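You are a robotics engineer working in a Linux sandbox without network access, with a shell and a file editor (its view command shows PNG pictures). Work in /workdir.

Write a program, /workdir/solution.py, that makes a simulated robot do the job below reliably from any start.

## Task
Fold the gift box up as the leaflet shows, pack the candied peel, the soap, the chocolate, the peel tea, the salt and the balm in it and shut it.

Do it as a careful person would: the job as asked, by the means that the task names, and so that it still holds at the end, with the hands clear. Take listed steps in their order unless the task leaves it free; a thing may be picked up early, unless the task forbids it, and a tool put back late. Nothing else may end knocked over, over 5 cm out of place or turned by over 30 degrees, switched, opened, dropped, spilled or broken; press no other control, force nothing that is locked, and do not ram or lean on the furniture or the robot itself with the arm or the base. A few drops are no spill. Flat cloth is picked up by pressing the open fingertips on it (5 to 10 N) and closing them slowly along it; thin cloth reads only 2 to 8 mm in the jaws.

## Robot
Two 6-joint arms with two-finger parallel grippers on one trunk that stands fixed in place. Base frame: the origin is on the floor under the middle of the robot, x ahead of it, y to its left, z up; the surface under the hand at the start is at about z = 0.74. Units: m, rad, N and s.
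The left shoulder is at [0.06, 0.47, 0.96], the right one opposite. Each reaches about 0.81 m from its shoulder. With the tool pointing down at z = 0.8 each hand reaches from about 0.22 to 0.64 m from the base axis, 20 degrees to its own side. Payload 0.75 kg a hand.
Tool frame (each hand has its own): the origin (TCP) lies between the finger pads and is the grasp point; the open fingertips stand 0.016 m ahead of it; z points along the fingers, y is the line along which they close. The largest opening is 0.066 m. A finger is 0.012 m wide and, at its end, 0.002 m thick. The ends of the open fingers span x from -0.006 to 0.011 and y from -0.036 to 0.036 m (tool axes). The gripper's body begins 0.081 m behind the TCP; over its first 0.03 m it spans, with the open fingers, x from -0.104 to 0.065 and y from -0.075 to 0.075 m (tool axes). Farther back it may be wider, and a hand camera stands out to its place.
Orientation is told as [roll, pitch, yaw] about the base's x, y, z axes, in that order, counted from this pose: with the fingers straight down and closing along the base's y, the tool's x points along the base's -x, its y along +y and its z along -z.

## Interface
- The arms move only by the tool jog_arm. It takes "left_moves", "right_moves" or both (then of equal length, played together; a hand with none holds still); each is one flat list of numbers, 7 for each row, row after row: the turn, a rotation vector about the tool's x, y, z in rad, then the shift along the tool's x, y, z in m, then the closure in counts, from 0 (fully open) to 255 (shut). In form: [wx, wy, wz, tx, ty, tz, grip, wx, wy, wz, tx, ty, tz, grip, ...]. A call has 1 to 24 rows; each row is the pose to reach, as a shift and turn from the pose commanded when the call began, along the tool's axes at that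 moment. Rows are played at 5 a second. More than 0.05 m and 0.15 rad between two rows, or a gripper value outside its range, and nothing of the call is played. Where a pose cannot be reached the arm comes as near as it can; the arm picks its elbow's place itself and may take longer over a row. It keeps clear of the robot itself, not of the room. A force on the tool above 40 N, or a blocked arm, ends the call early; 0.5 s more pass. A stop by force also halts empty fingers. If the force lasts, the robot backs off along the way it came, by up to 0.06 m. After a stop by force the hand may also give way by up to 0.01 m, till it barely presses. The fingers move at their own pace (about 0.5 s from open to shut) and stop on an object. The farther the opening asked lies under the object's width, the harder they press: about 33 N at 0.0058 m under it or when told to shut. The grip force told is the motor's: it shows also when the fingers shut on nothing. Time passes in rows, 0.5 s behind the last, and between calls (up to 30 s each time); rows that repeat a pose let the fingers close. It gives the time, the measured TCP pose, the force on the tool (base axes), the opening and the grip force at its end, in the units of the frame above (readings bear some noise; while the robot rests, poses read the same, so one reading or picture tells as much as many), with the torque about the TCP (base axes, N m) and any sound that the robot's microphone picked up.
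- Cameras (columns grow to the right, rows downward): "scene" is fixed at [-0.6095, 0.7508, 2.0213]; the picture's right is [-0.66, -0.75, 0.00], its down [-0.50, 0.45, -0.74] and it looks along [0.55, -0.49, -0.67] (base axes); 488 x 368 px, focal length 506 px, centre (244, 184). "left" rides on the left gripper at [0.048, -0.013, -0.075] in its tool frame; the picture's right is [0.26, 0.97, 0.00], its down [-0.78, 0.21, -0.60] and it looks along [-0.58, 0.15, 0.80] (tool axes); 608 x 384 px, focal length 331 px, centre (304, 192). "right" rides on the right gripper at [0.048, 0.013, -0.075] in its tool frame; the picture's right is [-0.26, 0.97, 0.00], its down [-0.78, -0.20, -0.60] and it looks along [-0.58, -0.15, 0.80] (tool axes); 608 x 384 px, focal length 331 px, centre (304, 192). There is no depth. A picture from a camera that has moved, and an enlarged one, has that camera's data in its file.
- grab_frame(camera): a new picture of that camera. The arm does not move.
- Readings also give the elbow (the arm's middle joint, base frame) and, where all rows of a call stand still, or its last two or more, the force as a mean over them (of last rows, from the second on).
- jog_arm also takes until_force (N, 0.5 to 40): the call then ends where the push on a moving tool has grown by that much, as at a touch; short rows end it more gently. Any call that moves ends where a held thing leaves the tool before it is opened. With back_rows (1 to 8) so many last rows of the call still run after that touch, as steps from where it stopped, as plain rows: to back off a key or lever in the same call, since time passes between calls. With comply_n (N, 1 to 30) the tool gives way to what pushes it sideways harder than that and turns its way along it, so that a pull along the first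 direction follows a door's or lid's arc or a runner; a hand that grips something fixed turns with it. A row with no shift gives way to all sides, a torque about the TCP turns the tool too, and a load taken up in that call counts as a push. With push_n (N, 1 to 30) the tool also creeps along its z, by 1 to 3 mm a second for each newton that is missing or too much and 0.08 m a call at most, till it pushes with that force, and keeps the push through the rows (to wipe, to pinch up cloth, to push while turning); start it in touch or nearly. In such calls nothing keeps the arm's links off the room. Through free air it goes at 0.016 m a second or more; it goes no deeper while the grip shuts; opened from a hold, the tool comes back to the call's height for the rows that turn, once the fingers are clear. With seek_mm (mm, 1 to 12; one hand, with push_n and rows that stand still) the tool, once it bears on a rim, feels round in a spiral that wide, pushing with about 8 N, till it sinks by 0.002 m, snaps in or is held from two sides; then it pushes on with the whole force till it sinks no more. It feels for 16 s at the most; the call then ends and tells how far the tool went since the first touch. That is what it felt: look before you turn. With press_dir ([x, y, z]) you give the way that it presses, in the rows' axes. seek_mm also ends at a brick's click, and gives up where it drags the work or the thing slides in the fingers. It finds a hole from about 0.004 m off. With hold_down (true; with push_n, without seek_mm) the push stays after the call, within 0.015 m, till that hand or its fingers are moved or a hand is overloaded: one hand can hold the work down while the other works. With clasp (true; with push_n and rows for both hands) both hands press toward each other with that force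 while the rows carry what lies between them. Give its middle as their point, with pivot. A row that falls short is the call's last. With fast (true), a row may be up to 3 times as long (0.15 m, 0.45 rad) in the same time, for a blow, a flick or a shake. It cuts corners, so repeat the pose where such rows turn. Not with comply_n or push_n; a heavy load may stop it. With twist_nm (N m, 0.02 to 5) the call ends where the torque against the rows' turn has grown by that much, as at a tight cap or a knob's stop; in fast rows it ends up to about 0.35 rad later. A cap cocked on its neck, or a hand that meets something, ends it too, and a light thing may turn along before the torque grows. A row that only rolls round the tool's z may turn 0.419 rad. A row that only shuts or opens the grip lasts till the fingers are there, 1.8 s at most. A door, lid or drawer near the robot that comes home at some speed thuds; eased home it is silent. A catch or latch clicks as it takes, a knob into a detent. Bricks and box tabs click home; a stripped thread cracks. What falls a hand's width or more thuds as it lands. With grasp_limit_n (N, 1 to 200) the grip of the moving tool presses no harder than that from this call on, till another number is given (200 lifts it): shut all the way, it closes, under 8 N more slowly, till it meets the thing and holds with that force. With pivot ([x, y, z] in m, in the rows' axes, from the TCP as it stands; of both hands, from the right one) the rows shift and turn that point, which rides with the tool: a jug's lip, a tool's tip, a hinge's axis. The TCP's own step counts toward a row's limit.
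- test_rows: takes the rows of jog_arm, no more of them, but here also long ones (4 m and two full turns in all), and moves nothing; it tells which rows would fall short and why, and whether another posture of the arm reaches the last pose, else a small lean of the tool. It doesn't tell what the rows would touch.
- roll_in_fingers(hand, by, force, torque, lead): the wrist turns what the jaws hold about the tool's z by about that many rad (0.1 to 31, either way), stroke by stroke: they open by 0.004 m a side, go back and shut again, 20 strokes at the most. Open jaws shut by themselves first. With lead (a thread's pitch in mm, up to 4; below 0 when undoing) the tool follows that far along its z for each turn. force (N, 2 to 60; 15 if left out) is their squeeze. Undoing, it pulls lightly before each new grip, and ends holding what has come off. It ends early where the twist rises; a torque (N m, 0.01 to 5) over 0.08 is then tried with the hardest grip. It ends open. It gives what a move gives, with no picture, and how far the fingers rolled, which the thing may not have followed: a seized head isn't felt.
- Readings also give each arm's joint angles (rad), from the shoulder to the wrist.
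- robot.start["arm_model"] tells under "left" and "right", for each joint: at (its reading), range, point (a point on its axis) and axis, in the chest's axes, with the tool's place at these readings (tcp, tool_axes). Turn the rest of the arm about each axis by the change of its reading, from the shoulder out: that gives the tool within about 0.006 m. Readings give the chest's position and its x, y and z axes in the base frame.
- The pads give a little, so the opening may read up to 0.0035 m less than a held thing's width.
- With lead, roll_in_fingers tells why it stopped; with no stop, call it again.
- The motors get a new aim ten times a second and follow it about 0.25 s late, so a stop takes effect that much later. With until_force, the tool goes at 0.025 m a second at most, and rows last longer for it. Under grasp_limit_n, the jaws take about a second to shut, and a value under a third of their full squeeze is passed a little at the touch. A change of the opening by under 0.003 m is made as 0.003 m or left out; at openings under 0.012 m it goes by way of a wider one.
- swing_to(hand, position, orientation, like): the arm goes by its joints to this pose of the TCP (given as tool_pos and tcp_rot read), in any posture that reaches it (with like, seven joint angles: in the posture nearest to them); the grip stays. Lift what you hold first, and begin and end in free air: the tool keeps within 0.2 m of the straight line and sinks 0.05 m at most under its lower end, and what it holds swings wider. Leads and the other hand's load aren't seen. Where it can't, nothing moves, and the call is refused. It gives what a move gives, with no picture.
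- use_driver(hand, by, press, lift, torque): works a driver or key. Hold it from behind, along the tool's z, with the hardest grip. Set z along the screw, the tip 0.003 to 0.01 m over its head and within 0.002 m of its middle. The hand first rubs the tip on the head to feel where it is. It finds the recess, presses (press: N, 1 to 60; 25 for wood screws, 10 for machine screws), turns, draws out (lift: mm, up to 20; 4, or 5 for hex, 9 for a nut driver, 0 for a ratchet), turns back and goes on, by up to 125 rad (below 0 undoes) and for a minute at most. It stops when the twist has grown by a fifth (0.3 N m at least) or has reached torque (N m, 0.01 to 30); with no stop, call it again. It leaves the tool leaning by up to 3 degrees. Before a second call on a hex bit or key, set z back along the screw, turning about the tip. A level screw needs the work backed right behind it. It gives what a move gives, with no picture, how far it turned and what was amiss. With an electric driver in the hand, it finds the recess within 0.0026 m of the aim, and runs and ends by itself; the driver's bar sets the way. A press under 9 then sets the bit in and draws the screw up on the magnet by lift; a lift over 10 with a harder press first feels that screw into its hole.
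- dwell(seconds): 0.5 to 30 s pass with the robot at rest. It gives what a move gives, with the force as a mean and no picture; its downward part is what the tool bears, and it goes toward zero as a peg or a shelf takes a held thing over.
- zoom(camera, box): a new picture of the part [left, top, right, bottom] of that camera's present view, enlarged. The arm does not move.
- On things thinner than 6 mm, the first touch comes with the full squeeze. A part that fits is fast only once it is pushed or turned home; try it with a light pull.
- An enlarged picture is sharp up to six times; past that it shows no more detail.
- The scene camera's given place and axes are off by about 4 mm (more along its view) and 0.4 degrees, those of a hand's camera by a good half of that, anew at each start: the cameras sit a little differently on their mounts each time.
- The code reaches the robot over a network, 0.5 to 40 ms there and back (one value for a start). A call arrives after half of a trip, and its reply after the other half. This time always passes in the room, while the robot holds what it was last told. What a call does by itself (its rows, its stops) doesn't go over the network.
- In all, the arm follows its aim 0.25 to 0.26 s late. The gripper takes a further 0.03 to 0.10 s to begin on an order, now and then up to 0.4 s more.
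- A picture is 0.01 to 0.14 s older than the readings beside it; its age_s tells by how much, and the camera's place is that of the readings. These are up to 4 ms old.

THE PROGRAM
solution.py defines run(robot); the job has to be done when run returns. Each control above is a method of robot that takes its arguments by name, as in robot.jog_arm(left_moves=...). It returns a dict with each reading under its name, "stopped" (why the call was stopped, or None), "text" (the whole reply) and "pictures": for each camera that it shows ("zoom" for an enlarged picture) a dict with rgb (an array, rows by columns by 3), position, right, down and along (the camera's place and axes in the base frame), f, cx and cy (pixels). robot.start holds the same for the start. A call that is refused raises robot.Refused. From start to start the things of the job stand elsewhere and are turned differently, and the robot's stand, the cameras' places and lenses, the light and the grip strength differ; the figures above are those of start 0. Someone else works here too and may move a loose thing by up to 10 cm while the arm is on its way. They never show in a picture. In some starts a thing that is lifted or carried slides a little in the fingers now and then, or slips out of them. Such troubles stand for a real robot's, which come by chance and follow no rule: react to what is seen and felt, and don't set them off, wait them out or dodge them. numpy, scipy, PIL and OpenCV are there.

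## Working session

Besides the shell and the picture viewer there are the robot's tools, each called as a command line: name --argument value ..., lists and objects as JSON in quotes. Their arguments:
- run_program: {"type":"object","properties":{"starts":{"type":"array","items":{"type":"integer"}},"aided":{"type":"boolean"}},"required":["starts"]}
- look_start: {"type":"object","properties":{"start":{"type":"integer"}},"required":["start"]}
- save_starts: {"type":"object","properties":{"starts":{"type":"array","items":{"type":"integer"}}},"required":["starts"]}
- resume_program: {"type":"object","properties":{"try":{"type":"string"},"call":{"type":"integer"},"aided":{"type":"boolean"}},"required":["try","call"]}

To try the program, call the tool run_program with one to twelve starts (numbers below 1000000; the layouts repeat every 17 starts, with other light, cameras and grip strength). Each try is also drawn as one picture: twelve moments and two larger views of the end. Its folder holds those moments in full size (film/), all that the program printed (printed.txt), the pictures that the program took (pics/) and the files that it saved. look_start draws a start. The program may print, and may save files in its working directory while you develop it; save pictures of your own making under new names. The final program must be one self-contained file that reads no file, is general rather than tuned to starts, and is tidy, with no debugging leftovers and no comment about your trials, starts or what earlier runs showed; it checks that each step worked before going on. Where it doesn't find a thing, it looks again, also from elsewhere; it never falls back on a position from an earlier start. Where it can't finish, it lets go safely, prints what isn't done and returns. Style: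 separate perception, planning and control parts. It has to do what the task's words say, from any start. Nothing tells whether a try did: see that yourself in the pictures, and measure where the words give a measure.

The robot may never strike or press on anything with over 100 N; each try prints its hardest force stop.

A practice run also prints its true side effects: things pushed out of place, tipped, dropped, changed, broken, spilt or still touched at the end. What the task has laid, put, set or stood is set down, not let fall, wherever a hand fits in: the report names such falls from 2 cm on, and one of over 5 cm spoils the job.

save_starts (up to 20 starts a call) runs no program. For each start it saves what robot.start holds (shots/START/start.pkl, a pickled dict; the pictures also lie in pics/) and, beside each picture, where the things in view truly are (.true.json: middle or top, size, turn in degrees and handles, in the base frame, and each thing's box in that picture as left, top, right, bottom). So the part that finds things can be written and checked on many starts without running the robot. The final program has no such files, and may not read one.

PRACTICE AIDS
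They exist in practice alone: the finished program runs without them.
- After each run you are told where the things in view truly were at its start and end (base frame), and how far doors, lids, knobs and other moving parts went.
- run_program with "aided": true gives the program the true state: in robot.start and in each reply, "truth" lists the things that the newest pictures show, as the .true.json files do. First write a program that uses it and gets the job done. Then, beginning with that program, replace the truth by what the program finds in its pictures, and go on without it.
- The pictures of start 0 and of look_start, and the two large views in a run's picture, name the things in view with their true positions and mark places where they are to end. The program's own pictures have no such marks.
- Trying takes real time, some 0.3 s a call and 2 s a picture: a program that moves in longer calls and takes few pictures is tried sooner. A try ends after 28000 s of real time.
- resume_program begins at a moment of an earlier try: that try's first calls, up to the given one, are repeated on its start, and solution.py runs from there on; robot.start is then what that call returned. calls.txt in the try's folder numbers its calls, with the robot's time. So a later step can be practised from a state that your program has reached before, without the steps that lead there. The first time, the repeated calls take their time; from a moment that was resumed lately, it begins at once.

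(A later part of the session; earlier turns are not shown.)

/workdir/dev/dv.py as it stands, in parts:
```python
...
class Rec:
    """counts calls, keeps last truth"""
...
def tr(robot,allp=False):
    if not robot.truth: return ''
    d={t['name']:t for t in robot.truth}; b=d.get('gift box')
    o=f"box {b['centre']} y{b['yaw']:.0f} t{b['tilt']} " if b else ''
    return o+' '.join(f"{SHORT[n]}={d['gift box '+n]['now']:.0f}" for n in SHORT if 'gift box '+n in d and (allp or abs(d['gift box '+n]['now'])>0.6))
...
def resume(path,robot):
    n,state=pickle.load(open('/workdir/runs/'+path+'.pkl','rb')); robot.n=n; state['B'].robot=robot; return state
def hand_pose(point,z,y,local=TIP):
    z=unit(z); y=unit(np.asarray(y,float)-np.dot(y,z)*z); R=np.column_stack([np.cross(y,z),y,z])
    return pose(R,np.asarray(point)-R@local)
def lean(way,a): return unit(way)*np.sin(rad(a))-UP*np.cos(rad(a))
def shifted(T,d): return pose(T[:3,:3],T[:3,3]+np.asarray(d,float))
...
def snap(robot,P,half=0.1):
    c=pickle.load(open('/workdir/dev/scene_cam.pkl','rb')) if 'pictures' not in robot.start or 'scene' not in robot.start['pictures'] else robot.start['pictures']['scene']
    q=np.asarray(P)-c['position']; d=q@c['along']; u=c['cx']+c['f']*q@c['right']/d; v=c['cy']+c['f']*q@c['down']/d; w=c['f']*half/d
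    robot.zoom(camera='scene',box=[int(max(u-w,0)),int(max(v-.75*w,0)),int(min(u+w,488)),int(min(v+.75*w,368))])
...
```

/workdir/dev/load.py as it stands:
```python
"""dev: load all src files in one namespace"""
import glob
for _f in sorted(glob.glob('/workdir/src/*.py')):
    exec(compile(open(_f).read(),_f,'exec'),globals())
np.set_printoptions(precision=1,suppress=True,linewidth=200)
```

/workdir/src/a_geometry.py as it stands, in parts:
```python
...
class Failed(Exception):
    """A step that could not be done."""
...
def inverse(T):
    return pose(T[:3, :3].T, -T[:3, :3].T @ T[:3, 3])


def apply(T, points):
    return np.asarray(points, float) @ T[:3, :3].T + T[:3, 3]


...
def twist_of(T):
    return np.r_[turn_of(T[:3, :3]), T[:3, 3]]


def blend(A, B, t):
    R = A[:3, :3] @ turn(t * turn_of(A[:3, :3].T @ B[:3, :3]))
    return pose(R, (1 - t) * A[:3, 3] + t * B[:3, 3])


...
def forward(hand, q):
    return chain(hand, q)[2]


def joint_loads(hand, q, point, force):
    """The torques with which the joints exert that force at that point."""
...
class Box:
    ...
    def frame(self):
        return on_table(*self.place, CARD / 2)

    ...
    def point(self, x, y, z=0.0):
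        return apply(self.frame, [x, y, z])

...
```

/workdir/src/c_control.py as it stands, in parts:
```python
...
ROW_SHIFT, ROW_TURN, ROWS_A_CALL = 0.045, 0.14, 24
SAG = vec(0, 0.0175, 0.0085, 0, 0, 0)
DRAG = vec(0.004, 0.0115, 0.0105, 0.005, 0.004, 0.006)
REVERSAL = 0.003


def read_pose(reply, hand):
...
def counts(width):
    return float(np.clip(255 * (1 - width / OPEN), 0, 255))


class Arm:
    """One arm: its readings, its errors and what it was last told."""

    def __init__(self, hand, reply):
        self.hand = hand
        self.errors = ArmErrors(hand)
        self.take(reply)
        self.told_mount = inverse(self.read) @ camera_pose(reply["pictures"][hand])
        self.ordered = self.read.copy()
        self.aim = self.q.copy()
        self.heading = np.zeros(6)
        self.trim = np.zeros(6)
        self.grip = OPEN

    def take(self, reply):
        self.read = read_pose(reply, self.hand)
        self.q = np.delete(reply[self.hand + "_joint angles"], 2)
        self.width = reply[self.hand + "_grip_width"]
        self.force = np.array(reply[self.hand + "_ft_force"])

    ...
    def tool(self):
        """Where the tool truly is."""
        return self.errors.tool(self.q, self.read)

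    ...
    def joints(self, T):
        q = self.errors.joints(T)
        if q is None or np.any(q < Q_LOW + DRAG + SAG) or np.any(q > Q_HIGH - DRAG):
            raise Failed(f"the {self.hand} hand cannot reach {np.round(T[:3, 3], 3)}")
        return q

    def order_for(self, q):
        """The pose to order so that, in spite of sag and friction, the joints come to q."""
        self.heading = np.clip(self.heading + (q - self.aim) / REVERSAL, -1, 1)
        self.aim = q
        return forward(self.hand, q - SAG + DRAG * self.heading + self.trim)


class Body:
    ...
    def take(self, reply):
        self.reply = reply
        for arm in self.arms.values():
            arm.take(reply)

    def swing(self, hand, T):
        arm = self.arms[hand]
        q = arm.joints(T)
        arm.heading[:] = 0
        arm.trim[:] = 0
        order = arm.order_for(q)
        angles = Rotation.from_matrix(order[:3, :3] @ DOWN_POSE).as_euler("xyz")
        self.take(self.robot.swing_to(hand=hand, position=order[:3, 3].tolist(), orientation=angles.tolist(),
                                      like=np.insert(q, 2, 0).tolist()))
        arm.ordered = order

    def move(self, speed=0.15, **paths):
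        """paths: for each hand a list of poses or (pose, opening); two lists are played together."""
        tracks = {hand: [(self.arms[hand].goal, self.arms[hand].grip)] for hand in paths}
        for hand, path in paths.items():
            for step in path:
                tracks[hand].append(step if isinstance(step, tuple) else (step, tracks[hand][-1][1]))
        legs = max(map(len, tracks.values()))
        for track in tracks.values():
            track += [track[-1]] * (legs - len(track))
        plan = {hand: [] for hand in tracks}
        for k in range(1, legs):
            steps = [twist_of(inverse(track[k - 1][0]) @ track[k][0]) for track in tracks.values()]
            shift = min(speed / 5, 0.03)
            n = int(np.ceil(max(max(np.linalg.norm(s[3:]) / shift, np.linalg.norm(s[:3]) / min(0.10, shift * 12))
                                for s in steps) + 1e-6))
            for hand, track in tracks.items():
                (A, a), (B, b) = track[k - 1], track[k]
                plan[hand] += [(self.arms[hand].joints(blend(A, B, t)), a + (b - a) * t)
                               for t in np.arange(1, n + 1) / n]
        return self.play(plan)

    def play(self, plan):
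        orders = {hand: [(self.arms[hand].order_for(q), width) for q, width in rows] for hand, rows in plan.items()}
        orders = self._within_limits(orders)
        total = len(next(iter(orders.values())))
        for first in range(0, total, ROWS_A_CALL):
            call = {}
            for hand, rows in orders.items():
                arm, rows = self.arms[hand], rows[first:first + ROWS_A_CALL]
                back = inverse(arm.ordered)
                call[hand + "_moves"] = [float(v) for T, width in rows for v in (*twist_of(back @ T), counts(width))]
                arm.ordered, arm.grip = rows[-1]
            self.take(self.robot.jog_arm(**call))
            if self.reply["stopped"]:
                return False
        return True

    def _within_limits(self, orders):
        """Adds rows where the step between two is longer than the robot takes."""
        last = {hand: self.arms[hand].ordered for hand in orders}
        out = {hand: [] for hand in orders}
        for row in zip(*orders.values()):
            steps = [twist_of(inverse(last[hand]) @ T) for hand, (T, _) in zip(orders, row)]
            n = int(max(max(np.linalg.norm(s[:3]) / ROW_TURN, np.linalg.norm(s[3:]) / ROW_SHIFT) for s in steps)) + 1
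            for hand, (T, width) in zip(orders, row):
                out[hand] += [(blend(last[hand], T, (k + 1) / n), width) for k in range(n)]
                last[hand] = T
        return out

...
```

```bash
cd /workdir
python3 - <<'EOF'
s=open('/workdir/src/c_control.py').read()
a=s.index('    def move(self'); b=s.index('    def _within_limits')
s=s[:a]+'''    def move(self, speed=0.15, **paths):
        """Takes each hand through its list of steps; two lists are played together."""
        tracks = {}
        for hand, path in paths.items():
            arm = self.arms[hand]
            tracks[hand] = [Step(arm.goal, arm.grip, arm.push)]
            for step in path:
                tracks[hand].append(tracks[hand][-1].then(step))
        legs = max(map(len, tracks.values()))
        for track in tracks.values():
            track += [track[-1]] * (legs - len(track))
        shift = min(speed / 5, 0.03)
        plan = {hand: [] for hand in tracks}
        for k in range(1, legs):
            gaps = [twist_of(inverse(track[k - 1].tool) @ track[k].tool) for track in tracks.values()]
            n = int(max(max(np.linalg.norm(gap[3:]) / shift, np.linalg.norm(gap[:3]) / min(0.11, shift * 12))
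                        for gap in gaps)) + 1
            for hand, track in tracks.items():
                steps = [track[k - 1].toward(track[k], (i + 1) / n) for i in range(n)]
                plan[hand] += [(self.arms[hand].joints(step.tool), step) for step in steps]
        return self.play(plan)

    def play(self, plan):
        orders = self._within_limits({hand: [(self.arms[hand].order_for(q, step.push), step.width) for q, step in rows]
                                      for hand, rows in plan.items()})
        for first in range(0, len(next(iter(orders.values()))), ROWS_A_CALL):
            call = {}
            for hand, rows in orders.items():
                arm, rows = self.arms[hand], rows[first:first + ROWS_A_CALL]
                back = inverse(arm.ordered)
                call[hand + "_moves"] = [float(v) for T, width in rows for v in (*twist_of(back @ T), counts(width))]
                arm.ordered, arm.grip = rows[-1]
            self.take(self.robot.jog_arm(**call))
            if self.reply["stopped"]:
                return False
        return True

'''+s[b:]
s=s.replace('''    def order_for(self, q):
        """The pose to order so that, in spite of sag and friction, the joints come to q."""
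        self.heading = np.clip(self.heading + (q - self.aim) / REVERSAL, -1, 1)
        self.aim = q
        return forward(self.hand, q - SAG + DRAG * self.heading + self.trim)
''','''    def order_for(self, q, push):
        """The pose to order so that, in spite of sag and friction, the joints come to q and exert that push."""
        self.heading = np.clip(self.heading + (q - self.aim) / REVERSAL, -1, 1)
        self.aim, self.push = q, push
        give = joint_loads(self.hand, q, apply(forward(self.hand, q), TIP), push) / STIFFNESS
        return forward(self.hand, q - SAG + DRAG * self.heading + give + self.trim)
''')
s=s.replace("order = arm.order_for(q)","order = arm.order_for(q, np.zeros(3))").replace("        self.grip = OPEN\n","        self.push = np.zeros(3)\n        self.grip = OPEN\n")
s=s.replace("REVERSAL = 0.003\n","REVERSAL = 0.003\nSTIFFNESS = vec(50, 265, 227, 18, 37, 10)\n")
s=s.replace('''class Arm:''','''class Step:
    """A tool pose with an opening and a force to exert; what is left out stays as it was."""

    def __init__(self, tool=None, width=None, push=None):
        self.tool, self.width = tool, width
        self.push = None if push is None else np.zeros(3) + push

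    def then(self, step):
        step = step if isinstance(step, Step) else Step(step)
        return Step(*(old if new is None else new for old, new in
                      zip((self.tool, self.width, self.push), (step.tool, step.width, step.push))))

    def toward(self, step, t):
        return Step(blend(self.tool, step.tool, t), (1 - t) * self.width + t * step.width,
                    (1 - t) * self.push + t * step.push)


class Arm:''')
open('/workdir/src/c_control.py','w').write(s)
s=open('/workdir/dev/dv.py').read()
s=s.replace("state['B'].robot=robot; return state","state['B'].robot=robot\n    for a in state['B'].arms.values(): a.__dict__.setdefault('push',np.zeros(3))\n    return state")
s+='''
def finger_pose(arm,point,z,side,width=OPEN,prefer=None):
    """pose with the fingertip that lies toward `side` at point"""
    best=None
    for s in (1,-1):
        T=hand_pose(point,z,s*np.asarray(side,float),TIP+[0,s*(width/2+0.0012),0]); q=arm.errors.joints(T)
        if q is None: continue
        cost=abs(q[5]) if prefer is None else -s*prefer
        if best is None or cost<best[0]: best=(cost,T,s)
    if best is None: raise Failed('reach')
    return best[1]
def hold(B,hand,P,z,y,force=15):
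    H=hand_pose(P,z,y); B.swing(hand,shifted(H,[0,0,0.09])); B.move(**{hand:[Step(shifted(H,[0,0,0.012]),0)]}); B.move(speed=0.03,**{hand:[H,Step(push=-force/2*UP),Step(push=-force*UP)]})
    return H
'''
open('/workdir/dev/dv.py','w').write(s)
EOF
cat > solution.py <<'EOF'
import sys; sys.path.insert(0,'/workdir/dev')
from dv import *
def run(robot):
    robot=Rec(robot); S=resume('008_start11/cal',robot); B,box=S['B'],S['box']
    L,R=B.arms['left'],B.arms['right']
    hold(B,'left',box.point(-0.03,0.03,0.0013),lean([0.5,-0.8,0],20),[0.8,0.5,0])
    z=lean(box.way(0,1),50)
    def at(y,h): return finger_pose(R,box.point(-0.0,y,h),z,-UP)
    B.swing('right',at(-0.21,0.08)); B.move(right=[at(-0.208,0.015)]); B.move(speed=0.03,right=[Step(at(-0.206,0.0),push=-2*UP)])
    def st(tag,T): print(tag,(R.tool[:3,3]-T[:3,3])@box.frame[:3,:3]*1000,R.force@box.frame[:3,:3],tr(robot))
    st('down',R.goal); robot.grab_frame(camera='right')
    B.move(speed=0.02,right=[Step(at(-0.196,0.0),push=-1*UP+box.way(0,3))]); st('push',R.goal); robot.grab_frame(camera='right')
    r=0.1956-0.0815
    for a in (2,4,7,10,15,20,30,40,50):
        c,s=np.cos(rad(a)),np.sin(rad(a))
        B.move(speed=0.03,right=[Step(at(-0.0815-r*c,r*s),push=box.way(0,3*c,-3*s))]); st(a,R.goal)
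        if a in (10,30,50): snap(robot,box.point(0,-0.13,0.03),0.12)
    B.move(speed=0.05,right=[Step(shifted(R.goal,box.way(0,-0.05,0.04)),push=0)]); st('off',R.goal)
    robot.dwell(seconds=3); st('off',R.goal)
    snap(robot,box.point(0,-0.13,0.03),0.12)
EOF
```

```text
(no output)
```

resume_program --try "008_start11" --call 36 --aided true

```text
start 11: the program ran to its end; ended at 67 s after 24 calls; force stops 0; side effects: gift box is still touched; picture: runs/010_start11/film.png
truly, at the start (base frame, m): gift box middle [0.399, 0.06, 0.741], turned 14.0 degrees; candied peel middle [0.353, -0.23, 0.749], turned -71.0 degrees; gift box inside top [0.398, 0.061, 0.743], turned 14.0 degrees; soap middle [0.479, -0.242, 0.749], turned -123.0 degrees; chocolate middle [0.572, -0.156, 0.748], turned -77.0 degrees; peel tea middle [0.299, -0.372, 0.749], turned -97.0 degrees; salt middle [0.419, -0.365, 0.749], turned -114.0 degrees; balm middle [0.607, -0.331, 0.748], turned -76.0 degrees; gift box left side middle [0.278, 0.029, 0.741], turned to 0.0 degrees (shut 90.0, open 0.0); gift box left front ear middle [0.305, -0.075, 0.741], turned to -0.0 degrees (shut 90.0, open 0.0); gift box left back ear middle [0.252, 0.133, 0.741], turned to 0.0 degrees (shut 90.0, open 0.0); gift box front wall middle [0.426, -0.046, 0.741], turned to -0.0 degrees (shut 90.0, open 0.0); gift box wall top middle [0.433, -0.076, 0.741], turned to -0.0 degrees (shut 90.0, open 0.0); gift box back wall middle [0.372, 0.166, 0.741], turned to -0.0 degrees (shut 90.0, open 0.0); gift box inner wall middle [0.441, -0.106, 0.741], turned to -0.0 degrees (shut 90.0, open 0.0); gift box left lid wing middle [0.236, 0.242, 0.741], turned to 0.0 degrees (shut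 90.0, open 0.0)
truly, at the end (base frame, m): gift box middle [0.398, 0.06, 0.741], turned 14.0 degrees; candied peel middle [0.353, -0.23, 0.749], turned -71.0 degrees; gift box inside top [0.398, 0.062, 0.743], turned 14.0 degrees; soap middle [0.479, -0.242, 0.749], turned -123.0 degrees; chocolate middle [0.572, -0.156, 0.748], turned -77.0 degrees; peel tea middle [0.299, -0.372, 0.749], turned -97.0 degrees; salt middle [0.419, -0.365, 0.749], turned -114.0 degrees; gift box back wall middle [0.371, 0.166, 0.741], turned to 0.0 degrees (shut 90.0, open 0.0); gift box left side middle [0.278, 0.03, 0.742], turned to 0.0 degrees (shut 90.0, open 0.0); gift box left back ear middle [0.252, 0.134, 0.742], turned to 0.0 degrees (shut 90.0, open 0.0); gift box front wall middle [0.425, -0.046, 0.742], turned to 0.7 degrees (shut 90.0, open 0.0); gift box inner wall middle [0.441, -0.105, 0.744], turned to 0.8 degrees (shut 90.0, open 0.0); gift box right side middle [0.519, 0.091, 0.742], turned to 0.0 degrees (shut 90.0, open 0.0); gift box wall top middle [0.433, -0.075, 0.742], turned to 1.0 degrees (shut 90.0, open 0.0); gift box left front ear middle [0.305, -0.075, 0.742], turned to 0.0 degrees (shut 90.0, open 0.0); gift box right back ear middle [0.492, 0.195, 0.742], turned to 0.0 degrees (shut 90.0, open 0.0)
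truly, parts that move: gift box left side turns from 90 (shut) to 0 (open) degrees: 0 at the start, 0 to 0 on the way, 0 at the end; gift box left front ear turns from 90 (shut) to 0 (open) degrees: -0 at the start, -0 to -0 on the way, 0 at the end; gift box left back ear turns from 90 (shut) to 0 (open) degrees: 0 at the start, 0 to 0 on the way, 0 at the end; gift box front wall turns from 90 (shut) to 0 (open) degrees: -0 at the start, -0 to 1.9 on the way, 0.7 at the end; gift box wall top turns from 90 (shut) to 0 (open) degrees: -0 at the start, -0 to 1 on the way, 1 at the end; gift box back wall turns from 90 (shut) to 0 (open) degrees: -0 at the start, -0 to -0 on the way, 0 at the end; gift box inner wall turns from 90 (shut) to 0 (open) degrees: -0 at the start, -0 to 0.8 on the way, 0.8 at the end; gift box left lid wing turns from 90 (shut) to 0 (open) degrees: 0 at the start, 0 to 0 on the way, 0 at the end
down [ 1.6 -2.5 -1.7] [-11.6  -3.9   9.3] box [0.399, 0.06, 0.741] y14 t0 
push [ 0.7  1.1 -1.3] [-7.1 -6.8  4.2] box [0.398, 0.06, 0.741] y14 t0 
2 [ 1.3  0.8 -2.5] [ 9.9 -3.5 -6.3] box [0.398, 0.06, 0.741] y14 t0 FW=1
4 [ 1.   0.7 -1.7] [ 9.7 -2.4 -6.2] box [0.398, 0.06, 0.741] y14 t0 FW=2 WT=1 IW=1
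7 [-10.9  14.7  -2.7] [ 8.5  2.3 -5.9] box [0.398, 0.06, 0.741] y14 t0 FW=1 WT=1 IW=1
10 [-10.5  13.9  -4.1] [ 8.   1.4 -5.5] box [0.398, 0.06, 0.741] y14 t0 FW=1 WT=1 IW=1
15 [-9.3 12.1 -3.3] [ 7.8  0.9 -6.2] box [0.398, 0.06, 0.741] y14 t0 FW=1 WT=1 IW=1
20 [-10.7  10.6  -6.6] [ 3.   0.1 -5.5] box [0.398, 0.06, 0.741] y14 t0 FW=1 WT=1 IW=1
30 [-6.3  9.4 -5.2] [-0.2 -0.9 -4.9] box [0.398, 0.06, 0.741] y14 t0 FW=1 WT=1 IW=1
40 [-6.2  7.7 -6.3] [ 0.5  0.4 -4.8] box [0.398, 0.06, 0.741] y14 t0 FW=1 WT=1 IW=1
50 [-5.6  5.7 -6.9] [-0.2  0.3 -5.1] box [0.398, 0.06, 0.741] y14 t0 FW=1 WT=1 IW=1
off [-1.6 -1.3 -5.3] [ 9.9  1.6 -3.8] box [0.398, 0.06, 0.741] y14 t0 FW=1 WT=1 IW=1
off [-1.6 -1.3 -5.3] [ 9.9  1.6 -3.8] box [0.398, 0.06, 0.741] y14 t0 FW=1 WT=1 IW=1
```

```bash
cd /workdir && wc -l src/*.py dev/*.py && cat src/a_geometry.py
```

```text
  244 src/a_geometry.py
  258 src/b_perception.py
  162 src/c_control.py
   17 dev/an3.py
   32 dev/an_cal.py
   25 dev/an_cal2.py
   41 dev/an_tip.py
   71 dev/box.py
   81 dev/dv.py
   77 dev/fit.py
   37 dev/kin.py
    5 dev/load.py
   15 dev/mont.py
    8 dev/ortho.py
   25 dev/t_cal.py
 1098 total
"""Folds the gift box, packs the six gifts in it and shuts it."""

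import cv2
import numpy as np
from scipy.optimize import least_squares
from scipy.spatial.transform import Rotation

# ======================================================================
# Geometry
# ======================================================================

UP = np.array([0.0, 0.0, 1.0])
DOWN_POSE = np.diag([-1.0, 1.0, -1.0])
HANDS = ("left", "right")
TABLE = 0.74
rad = np.radians


class Failed(Exception):
    """A step that could not be done."""


def vec(*values):
    return np.array(values, float)


def unit(v):
    v = np.asarray(v, float)
    return v / np.linalg.norm(v)


def wrap(angle):
    return (angle + np.pi) % (2 * np.pi) - np.pi


def turn(rotvec):
    return cv2.Rodrigues(np.asarray(rotvec, float))[0]


def turn_of(R):
    return Rotation.from_matrix(R).as_rotvec()


def pose(R=np.eye(3), p=(0, 0, 0)):
    T = np.eye(4)
    T[:3, :3] = R
    T[:3, 3] = p
    return T


def inverse(T):
    return pose(T[:3, :3].T, -T[:3, :3].T @ T[:3, 3])


def apply(T, points):
    return np.asarray(points, float) @ T[:3, :3].T + T[:3, 3]


def twist(x):
    """Pose from a rotation vector and a shift."""
    return pose(turn(x[:3]), x[3:6])


def twist_of(T):
    return np.r_[turn_of(T[:3, :3]), T[:3, 3]]


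def blend(A, B, t):
    R = A[:3, :3] @ turn(t * turn_of(A[:3, :3].T @ B[:3, :3]))
    return pose(R, (1 - t) * A[:3, 3] + t * B[:3, 3])


def on_table(x, y, yaw, height=0.0):
    return pose(turn([0, 0, yaw]), [x, y, TABLE + height])


# ======================================================================
# The robot's shape
# ======================================================================

SHOULDER = {"left": vec(0.06, 0.47, 0.96), "right": vec(0.06, -0.47, 0.96)}
MIRROR = {"left": -1.0, "right": 1.0}
UPPER_ARM, FOREARM, WRIST, CRANK = 0.3059, 0.2999, 0.1997, 0.196
Q_LOW = vec(-3.05, -1.81, 0.04, -3.05, -1.83, -3.05)
Q_HIGH = vec(3.05, 1.22, 3.10, 3.05, 2.19, 3.05)
OPEN = 0.066
TIP = vec(0.004, 0.0, 0.016)
FINGER = np.array([
    (0.0089, 0.0, 0.016), (-0.0007, 0.0, 0.016), (0.0089, 0.0027, 0.016), (-0.0007, 0.0027, 0.016),
    (0.0195, 0.005, -0.035), (0.0195, 0.023, -0.035), (0.031, 0.006, -0.050), (0.031, 0.029, -0.050),
    (-0.027, 0.007, -0.058), (-0.027, 0.030, -0.058), (0.033, 0.007, -0.060), (0.033, 0.030, -0.060),
    (0.022, 0.009, -0.081), (0.022, 0.028, -0.081), (-0.022, 0.009, -0.081), (-0.022, 0.028, -0.081)])


def finger_hulls(width):
    """Corner points of the two fingers in the tool frame."""
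    return [(FINGER + [0, width / 2, 0]) * [1, side, 1] for side in (1, -1)]


def chain(hand, q):
    """Elbow, wrist and tool pose at the joint angles q."""
    s = MIRROR[hand]
    waist = turn([0, 0, s * q[0]])
    elbow = SHOULDER[hand] + waist @ vec(np.sin(q[1] + CRANK), 0, np.cos(q[1] + CRANK)) * UPPER_ARM
    forearm = waist @ turn([0, q[1] + q[2], 0])
    wrist = elbow + forearm[:, 2] * FOREARM
    R = forearm @ turn([0, 0, s * q[3]]) @ turn([0, q[4], 0]) @ turn([0, 0, s * q[5]])
    return elbow, wrist, pose(R, wrist + WRIST * R[:, 2])


def forward(hand, q):
    return chain(hand, q)[2]


def joint_loads(hand, q, point, force):
    """The torques with which the joints exert that force at that point."""
    s = MIRROR[hand]
    elbow, wrist, tool = chain(hand, q)
    across = turn([0, 0, s * q[0]])[:, 1]
    forearm = unit(wrist - elbow)
    axes = [s * UP, across, across, s * forearm, turn(s * q[3] * forearm) @ across, s * tool[:3, 2]]
    hubs = [SHOULDER[hand], SHOULDER[hand], elbow, wrist, wrist, wrist]
    return np.array([axis @ np.cross(point - hub, force) for axis, hub in zip(axes, hubs)])


def joints_for(hand, T):
    """Joint angles that give the tool pose T, or None where the arm is too short."""
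    w = T[:3, 3] - WRIST * T[:3, 2] - SHOULDER[hand]
    azimuth, out = np.arctan2(w[1], w[0]), np.hypot(w[0], w[1])
    cos_bend = (w @ w - UPPER_ARM ** 2 - FOREARM ** 2) / (2 * UPPER_ARM * FOREARM)
    if abs(cos_bend) >= 1:
        return None
    bend = np.arccos(cos_bend)
    upper = np.arctan2(out, w[2]) - np.arctan2(FOREARM * np.sin(bend), UPPER_ARM + FOREARM * cos_bend)
    M = (turn([0, 0, azimuth]) @ turn([0, upper + bend, 0])).T @ T[:3, :3]
    s = MIRROR[hand]
    return vec(s * azimuth, upper - CRANK, bend + CRANK, s * np.arctan2(M[1, 2], M[0, 2]),
               np.arccos(np.clip(M[2, 2], -1, 1)), s * np.arctan2(M[2, 1], -M[2, 0]))


class ArmErrors:
    """How an arm truly stands, against its readings: joint zeros, foot and camera mount."""

    SPREAD = np.r_[0.03, 0.012, 0.012, 0.06, 0.035, 0.06, [0.006] * 2, [0.005] * 3, [0.004] * 3, [0.003] * 3]

    def __init__(self, hand, values=None):
        self.hand = hand
        self.values = np.zeros(len(self.SPREAD)) if values is None else values
        v = self.values
        self.zeros = v[:6]
        tilt = turn([v[6], v[7], 0])
        self.foot = pose(tilt, SHOULDER[hand] - tilt @ SHOULDER[hand] + v[8:11])
        self.mount_turn = turn(v[11:14])
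        self.mount_shift = v[14:17]

    def tool(self, q, read):
        return self.foot @ forward(self.hand, q + self.zeros) @ inverse(forward(self.hand, q)) @ read

    def mount(self, told):
        return pose(self.mount_turn @ told[:3, :3], told[:3, 3] + self.mount_shift)

    def joints(self, T):
        q = joints_for(self.hand, inverse(self.foot) @ T)
        return None if q is None else q - self.zeros


# ======================================================================
# The box's shape: X across, Y from the front wall to the lid, origin in the floor's middle
# ======================================================================

CARD = 0.0026
HALF_X, HALF_Y, WALL = 0.0965, 0.0815, 0.055


def _mirrored(outline):
    return [(-x, y) for x, y in outline[::-1]]


def _flipped(outline):
    return [(x, -y) for x, y in outline[::-1]]


def _both(half):
    return half + _mirrored(half)


_SIDE = [(0.0965, -0.0786), (0.1512, -0.0786), (0.1512, 0.0786), (0.0965, 0.0786)]
_EAR = [(0.0994, 0.0786), (0.1494, 0.0786), (0.1494, 0.118), (0.1394, 0.1378), (0.0994, 0.1378)]
_WING = [(0.0918, 0.1428), (0.101, 0.1444), (0.1102, 0.1504), (0.1206, 0.1612), (0.1302, 0.1756),
         (0.1388, 0.1944), (0.1388, 0.264), (0.0918, 0.2822)]
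_INNER = [(0.0358, -0.1956), (0.0375, -0.1988), (0.068, -0.1988), (0.0698, -0.1956), (0.0907, -0.1956),
          (0.0936, -0.1432)]

# name: (parent, a point of the crease, its axis, outline)
PANELS = {
    "floor": (None, (0, 0), (1, 0), _both([(0.0965, -0.0815), (0.0965, 0.0815)])),
    "right side": ("floor", (0.0965, 0), (0, -1), _SIDE),
    "left side": ("floor", (-0.0965, 0), (0, 1), _mirrored(_SIDE)),
    "right back ear": ("right side", (0.1244, 0.0786), (1, 0), _EAR),
    "left back ear": ("left side", (-0.1244, 0.0786), (1, 0), _mirrored(_EAR)),
    "right front ear": ("right side", (0.1244, -0.0786), (-1, 0), _flipped(_EAR)),
    "left front ear": ("left side", (-0.1244, -0.0786), (-1, 0), _flipped(_mirrored(_EAR))),
    "front wall": ("floor", (0, -0.0815), (-1, 0), _both([(0.0978, -0.1376), (0.0978, -0.0815)])),
    "wall top": ("front wall", (0, -0.1376), (-1, 0), _both([(0.094, -0.1432), (0.094, -0.1376)])),
    "inner wall": ("wall top", (0, -0.1432), (-1, 0), _both(_INNER)),
    "back wall": ("floor", (0, 0.0815), (1, 0), _both([(0.0963, 0.0815), (0.0963, 0.1368)])),
    "lid": ("back wall", (0, 0.1368), (1, 0), _both([(0.0922, 0.1368), (0.0922, 0.289)])),
    "right lid wing": ("lid", (0.0918, 0.2128), (0, -1), _WING),
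    "left lid wing": ("lid", (-0.0918, 0.2128), (0, 1), _mirrored(_WING)),
    "lid flap": ("lid", (0, 0.289), (1, 0), _both([(0.087, 0.289), (0.0752, 0.3352)])),
}
NAMES = list(PANELS)
OUTLINES = {name: np.array([(x, y, 0.0) for x, y in PANELS[name][3]]) for name in NAMES}


class Box:
    """Where the box lies and how far each crease is folded."""

    def __init__(self, place, angles=None):
        self.place = np.array(place, float)
        self.angles = dict.fromkeys(NAMES[1:], 0.0)
        self.angles.update(angles or {})

    @property
    def frame(self):
        return on_table(*self.place, CARD / 2)

    def folded(self, angles):
        return Box(self.place, {**self.angles, **angles})

    def frames(self):
        """For each panel, the pose that takes its points on the flat blank to the room."""
        frames = {"floor": self.frame}
        for name in NAMES[1:]:
            parent, point, axis, _ = PANELS[name]
            R, h = turn(vec(*axis, 0) * self.angles[name]), vec(*point, 0)
            frames[name] = frames[parent] @ pose(R, h - R @ h)
        return frames

    def point(self, x, y, z=0.0):
        return apply(self.frame, [x, y, z])

    def way(self, x, y, z=0.0):
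        return self.frame[:3, :3] @ vec(x, y, z)
```

```bash
cd /workdir && cat src/c_control.py dev/dv.py dev/load.py solution.py
```

```text
# ======================================================================
# Control
# ======================================================================

ROW_SHIFT, ROW_TURN, ROWS_A_CALL = 0.045, 0.14, 24
SAG = vec(0, 0.0175, 0.0085, 0, 0, 0)
DRAG = vec(0.004, 0.0115, 0.0105, 0.005, 0.004, 0.006)
REVERSAL = 0.003
STIFFNESS = vec(50, 265, 227, 18, 37, 10)


def read_pose(reply, hand):
    R = Rotation.from_euler("xyz", reply[hand + "_tcp_rot"]).as_matrix() @ DOWN_POSE
    return pose(R, reply[hand + "_tool_pos"])


def counts(width):
    return float(np.clip(255 * (1 - width / OPEN), 0, 255))


class Step:
    """A tool pose with an opening and a force to exert; what is left out stays as it was."""

    def __init__(self, tool=None, width=None, push=None):
        self.tool, self.width = tool, width
        self.push = None if push is None else np.zeros(3) + push

    def then(self, step):
        step = step if isinstance(step, Step) else Step(step)
        return Step(*(old if new is None else new for old, new in
                      zip((self.tool, self.width, self.push), (step.tool, step.width, step.push))))

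    def toward(self, step, t):
        return Step(blend(self.tool, step.tool, t), (1 - t) * self.width + t * step.width,
                    (1 - t) * self.push + t * step.push)


class Arm:
    """One arm: its readings, its errors and what it was last told."""

    def __init__(self, hand, reply):
        self.hand = hand
        self.errors = ArmErrors(hand)
        self.take(reply)
        self.told_mount = inverse(self.read) @ camera_pose(reply["pictures"][hand])
        self.ordered = self.read.copy()
        self.aim = self.q.copy()
        self.heading = np.zeros(6)
        self.trim = np.zeros(6)
        self.push = np.zeros(3)
        self.grip = OPEN

    def take(self, reply):
        self.read = read_pose(reply, self.hand)
        self.q = np.delete(reply[self.hand + "_joint angles"], 2)
        self.width = reply[self.hand + "_grip_width"]
        self.force = np.array(reply[self.hand + "_ft_force"])

    @property
    def tool(self):
        """Where the tool truly is."""
        return self.errors.tool(self.q, self.read)

    @property
    def goal(self):
        """Where the tool was last meant to be."""
        return self.errors.tool(self.aim, forward(self.hand, self.aim))

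    def joints(self, T):
        q = self.errors.joints(T)
        if q is None or np.any(q < Q_LOW + DRAG + SAG) or np.any(q > Q_HIGH - DRAG):
            raise Failed(f"the {self.hand} hand cannot reach {np.round(T[:3, 3], 3)}")
        return q

    def order_for(self, q, push):
        """The pose to order so that, in spite of sag and friction, the joints come to q and exert that push."""
        self.heading = np.clip(self.heading + (q - self.aim) / REVERSAL, -1, 1)
        self.aim, self.push = q, push
        give = joint_loads(self.hand, q, apply(forward(self.hand, q), TIP), push) / STIFFNESS
        return forward(self.hand, q - SAG + DRAG * self.heading + give + self.trim)


class Body:
    """Moves the two arms along true poses."""

    def __init__(self, robot):
        self.robot = robot
        self.arms = {hand: Arm(hand, robot.start) for hand in HANDS}
        self.reply = robot.start

    def take(self, reply):
        self.reply = reply
        for arm in self.arms.values():
            arm.take(reply)

    def swing(self, hand, T):
        arm = self.arms[hand]
        q = arm.joints(T)
        arm.heading[:] = 0
        arm.trim[:] = 0
        order = arm.order_for(q, np.zeros(3))
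        angles = Rotation.from_matrix(order[:3, :3] @ DOWN_POSE).as_euler("xyz")
        self.take(self.robot.swing_to(hand=hand, position=order[:3, 3].tolist(), orientation=angles.tolist(),
                                      like=np.insert(q, 2, 0).tolist()))
        arm.ordered = order

    def move(self, speed=0.15, **paths):
        """Takes each hand through its list of steps; two lists are played together."""
        tracks = {}
        for hand, path in paths.items():
            arm = self.arms[hand]
            tracks[hand] = [Step(arm.goal, arm.grip, arm.push)]
            for step in path:
                tracks[hand].append(tracks[hand][-1].then(step))
        legs = max(map(len, tracks.values()))
        for track in tracks.values():
            track += [track[-1]] * (legs - len(track))
        shift = min(speed / 5, 0.03)
        plan = {hand: [] for hand in tracks}
        for k in range(1, legs):
            gaps = [twist_of(inverse(track[k - 1].tool) @ track[k].tool) for track in tracks.values()]
            n = int(max(max(np.linalg.norm(gap[3:]) / shift, np.linalg.norm(gap[:3]) / min(0.11, shift * 12))
                        for gap in gaps)) + 1
            for hand, track in tracks.items():
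                steps = [track[k - 1].toward(track[k], (i + 1) / n) for i in range(n)]
                plan[hand] += [(self.arms[hand].joints(step.tool), step) for step in steps]
        return self.play(plan)

    def play(self, plan):
        orders = self._within_limits({hand: [(self.arms[hand].order_for(q, step.push), step.width) for q, step in rows]
                                      for hand, rows in plan.items()})
        for first in range(0, len(next(iter(orders.values()))), ROWS_A_CALL):
            call = {}
            for hand, rows in orders.items():
                arm, rows = self.arms[hand], rows[first:first + ROWS_A_CALL]
                back = inverse(arm.ordered)
                call[hand + "_moves"] = [float(v) for T, width in rows for v in (*twist_of(back @ T), counts(width))]
                arm.ordered, arm.grip = rows[-1]
            self.take(self.robot.jog_arm(**call))
            if self.reply["stopped"]:
                return False
        return True

    def _within_limits(self, orders):
        """Adds rows where the step between two is longer than the robot takes."""
        last = {hand: self.arms[hand].ordered for hand in orders}
        out = {hand: [] for hand in orders}
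        for row in zip(*orders.values()):
            steps = [twist_of(inverse(last[hand]) @ T) for hand, (T, _) in zip(orders, row)]
            n = int(max(max(np.linalg.norm(s[:3]) / ROW_TURN, np.linalg.norm(s[3:]) / ROW_SHIFT) for s in steps)) + 1
            for hand, (T, width) in zip(orders, row):
                out[hand] += [(blend(last[hand], T, (k + 1) / n), width) for k in range(n)]
                last[hand] = T
        return out

    def look(self, hand):
        """A picture from that hand's camera, once the arm has come to rest."""
        arm = self.arms[hand]
        self.take(self.robot.dwell(seconds=0.5))
        picture = self.robot.grab_frame(camera=hand)["pictures"][hand]
        return View(picture, hand, arm.told_mount, arm.width, arm.errors)
from load import *
import pickle,os,json
from PIL import Image
class Rec:
    """counts calls, keeps last truth"""
    def __init__(s,robot): s._r=robot; s.n=0; s.start=robot.start; s.Refused=robot.Refused; s.truth=robot.start.get('truth'); s.log=[]
    def __getattr__(s,k):
        f=getattr(s._r,k)
        def g(**kw):
            s.n+=1; r=f(**kw)
            if r.get('truth'): s.truth=r['truth']
            if r.get('stopped'): print('  STOP',s.n,r['stopped'])
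            for key in r:
                if 'sound' in key or 'heard' in key: print('  SOUND',s.n,r[key])
            return r
        return g
SHORT={'right side':'RS','left side':'LS','right back ear':'RBE','left back ear':'LBE','right front ear':'RFE','left front ear':'LFE','front wall':'FW','wall top':'WT','inner wall':'IW','back wall':'BW','lid':'LID','right lid wing':'RW','left lid wing':'LW','lid flap':'FLAP'}
LONG={v:k for k,v in SHORT.items()}
def tr(robot,allp=False):
    if not robot.truth: return ''
    d={t['name']:t for t in robot.truth}; b=d.get('gift box')
    o=f"box {b['centre']} y{b['yaw']:.0f} t{b['tilt']} " if b else ''
    return o+' '.join(f"{SHORT[n]}={d['gift box '+n]['now']:.0f}" for n in SHORT if 'gift box '+n in d and (allp or abs(d['gift box '+n]['now'])>0.6))
def ckpt(name,robot,state):
    import copy
    B=state['B']; r=B.robot; B.robot=None; rep=B.reply; B.reply={k:v for k,v in rep.items() if k!='pictures'}
    pickle.dump((robot.n,state),open(name+'.pkl','wb')); B.robot=r; print('CKPT',name,robot.n)
def resume(path,robot):
    n,state=pickle.load(open('/workdir/runs/'+path+'.pkl','rb')); robot.n=n; state['B'].robot=robot
    for a in state['B'].arms.values(): a.__dict__.setdefault('push',np.zeros(3))
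    return state
def hand_pose(point,z,y,local=TIP):
    z=unit(z); y=unit(np.asarray(y,float)-np.dot(y,z)*z); R=np.column_stack([np.cross(y,z),y,z])
    return pose(R,np.asarray(point)-R@local)
def lean(way,a): return unit(way)*np.sin(rad(a))-UP*np.cos(rad(a))
def shifted(T,d): return pose(T[:3,:3],T[:3,3]+np.asarray(d,float))
PARK={'left':pose(DOWN_POSE,[0.3,0.45,1.0]),'right':pose(DOWN_POSE,[0.3,-0.45,1.0])}
def devcal(B,n=5):
    rng=np.random.default_rng(2); s=B.robot.start
    v=View(s['pictures']['left'],'left',B.arms['left'].told_mount,OPEN,ArmErrors('left'))
    fits=[(fit_camera(v,Box(p),v.camera),p) for p in search_blank(v)[:5]]
    r,place=max([f for f in fits if f[0]],key=lambda f:f[0][2]); box=Box(place); S=[];V={h:[] for h in HANDS}
    for hand,other in (('left','right'),('right','left')):
        B.swing(other,PARK[other]); k=0; arm=B.arms[hand]
        while k<n:
            p=rng.uniform([0.25,-0.2,0.82],[0.5,0.3,0.96])
            R=turn(np.append(rng.normal(0,0.4,2),0))@turn([0,0,rng.uniform(-3,3)])@DOWN_POSE
            if R[2,2]>-0.75: continue
            q=joints_for(hand,pose(R,p))
            if q is None or q[1]>1.15 or q[2]<0.3 or abs(q[3])>1.5 or q[4]>2.1 or q[4]<0.3 or abs(q[5])>2.9: continue
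            cam=pose(R,p)@arm.told_mount; _,Q,_=silhouette(v,box,cam)
            if len(Q)==0 or (sample(v.hidden if hand=='left' else v.hidden[:,::-1].copy(),v.pixels(Q))<0.5).sum()<170: continue
            try: B.swing(hand,pose(R,p))
            except B.robot.Refused: continue
            w=B.look(hand); V[hand].append(w)
            fits=[(fit_camera(w,Box(p),w.camera),p) for p in [place]+search_blank(w)[:3]]
            r,pl=max([f for f in fits if f[0]],key=lambda f:f[0][2])
            if r[2]>0.85: S.append((w,0,inverse(Box(pl).frame)@r[0],r[1])); k+=1
    E,pl,rest=calibrate(S,{h:find_fingertips(V[h]) for h in HANDS},[place]); print('cal',pl*1000,rest)
    for h in HANDS: B.arms[h].errors=E[h]
    return Box(pl[0])
def snap(robot,P,half=0.1):
    c=pickle.load(open('/workdir/dev/scene_cam.pkl','rb')) if 'pictures' not in robot.start or 'scene' not in robot.start['pictures'] else robot.start['pictures']['scene']
    q=np.asarray(P)-c['position']; d=q@c['along']; u=c['cx']+c['f']*q@c['right']/d; v=c['cy']+c['f']*q@c['down']/d; w=c['f']*half/d
    robot.zoom(camera='scene',box=[int(max(u-w,0)),int(max(v-.75*w,0)),int(min(u+w,488)),int(min(v+.75*w,368))])
def setcam(i):
    c=pickle.load(open(f'/workdir/shots/{i}/start.pkl','rb'))['pictures']['scene']; pickle.dump(c,open('/workdir/dev/scene_cam.pkl','wb'))

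def finger_pose(arm,point,z,side,width=OPEN,prefer=None):
    """pose with the fingertip that lies toward `side` at point"""
    best=None
    for s in (1,-1):
        T=hand_pose(point,z,s*np.asarray(side,float),TIP+[0,s*(width/2+0.0012),0]); q=arm.errors.joints(T)
        if q is None: continue
        cost=abs(q[5]) if prefer is None else -s*prefer
        if best is None or cost<best[0]: best=(cost,T,s)
    if best is None: raise Failed('reach')
    return best[1]
def hold(B,hand,P,z,y,force=15):
    H=hand_pose(P,z,y); B.swing(hand,shifted(H,[0,0,0.09])); B.move(**{hand:[Step(shifted(H,[0,0,0.012]),0)]}); B.move(speed=0.03,**{hand:[H,Step(push=-force/2*UP),Step(push=-force*UP)]})
    return H
"""dev: load all src files in one namespace"""
import glob
for _f in sorted(glob.glob('/workdir/src/*.py')):
    exec(compile(open(_f).read(),_f,'exec'),globals())
np.set_printoptions(precision=1,suppress=True,linewidth=200)
import sys; sys.path.insert(0,'/workdir/dev')
from dv import *
def run(robot):
    robot=Rec(robot); S=resume('008_start11/cal',robot); B,box=S['B'],S['box']
    L,R=B.arms['left'],B.arms['right']
    hold(B,'left',box.point(-0.03,0.03,0.0013),lean([0.5,-0.8,0],20),[0.8,0.5,0])
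    z=lean(box.way(0,1),50)
    def at(y,h): return finger_pose(R,box.point(-0.0,y,h),z,-UP)
    B.swing('right',at(-0.21,0.08)); B.move(right=[at(-0.208,0.015)]); B.move(speed=0.03,right=[Step(at(-0.206,0.0),push=-2*UP)])
    def st(tag,T): print(tag,(R.tool[:3,3]-T[:3,3])@box.frame[:3,:3]*1000,R.force@box.frame[:3,:3],tr(robot))
    st('down',R.goal); robot.grab_frame(camera='right')
    B.move(speed=0.02,right=[Step(at(-0.196,0.0),push=-1*UP+box.way(0,3))]); st('push',R.goal); robot.grab_frame(camera='right')
    r=0.1956-0.0815
    for a in (2,4,7,10,15,20,30,40,50):
        c,s=np.cos(rad(a)),np.sin(rad(a))
        B.move(speed=0.03,right=[Step(at(-0.0815-r*c,r*s),push=box.way(0,3*c,-3*s))]); st(a,R.goal)
        if a in (10,30,50): snap(robot,box.point(0,-0.13,0.03),0.12)
    B.move(speed=0.05,right=[Step(shifted(R.goal,box.way(0,-0.05,0.04)),push=0)]); st('off',R.goal)
    robot.dwell(seconds=3); st('off',R.goal)
    snap(robot,box.point(0,-0.13,0.03),0.12)
```

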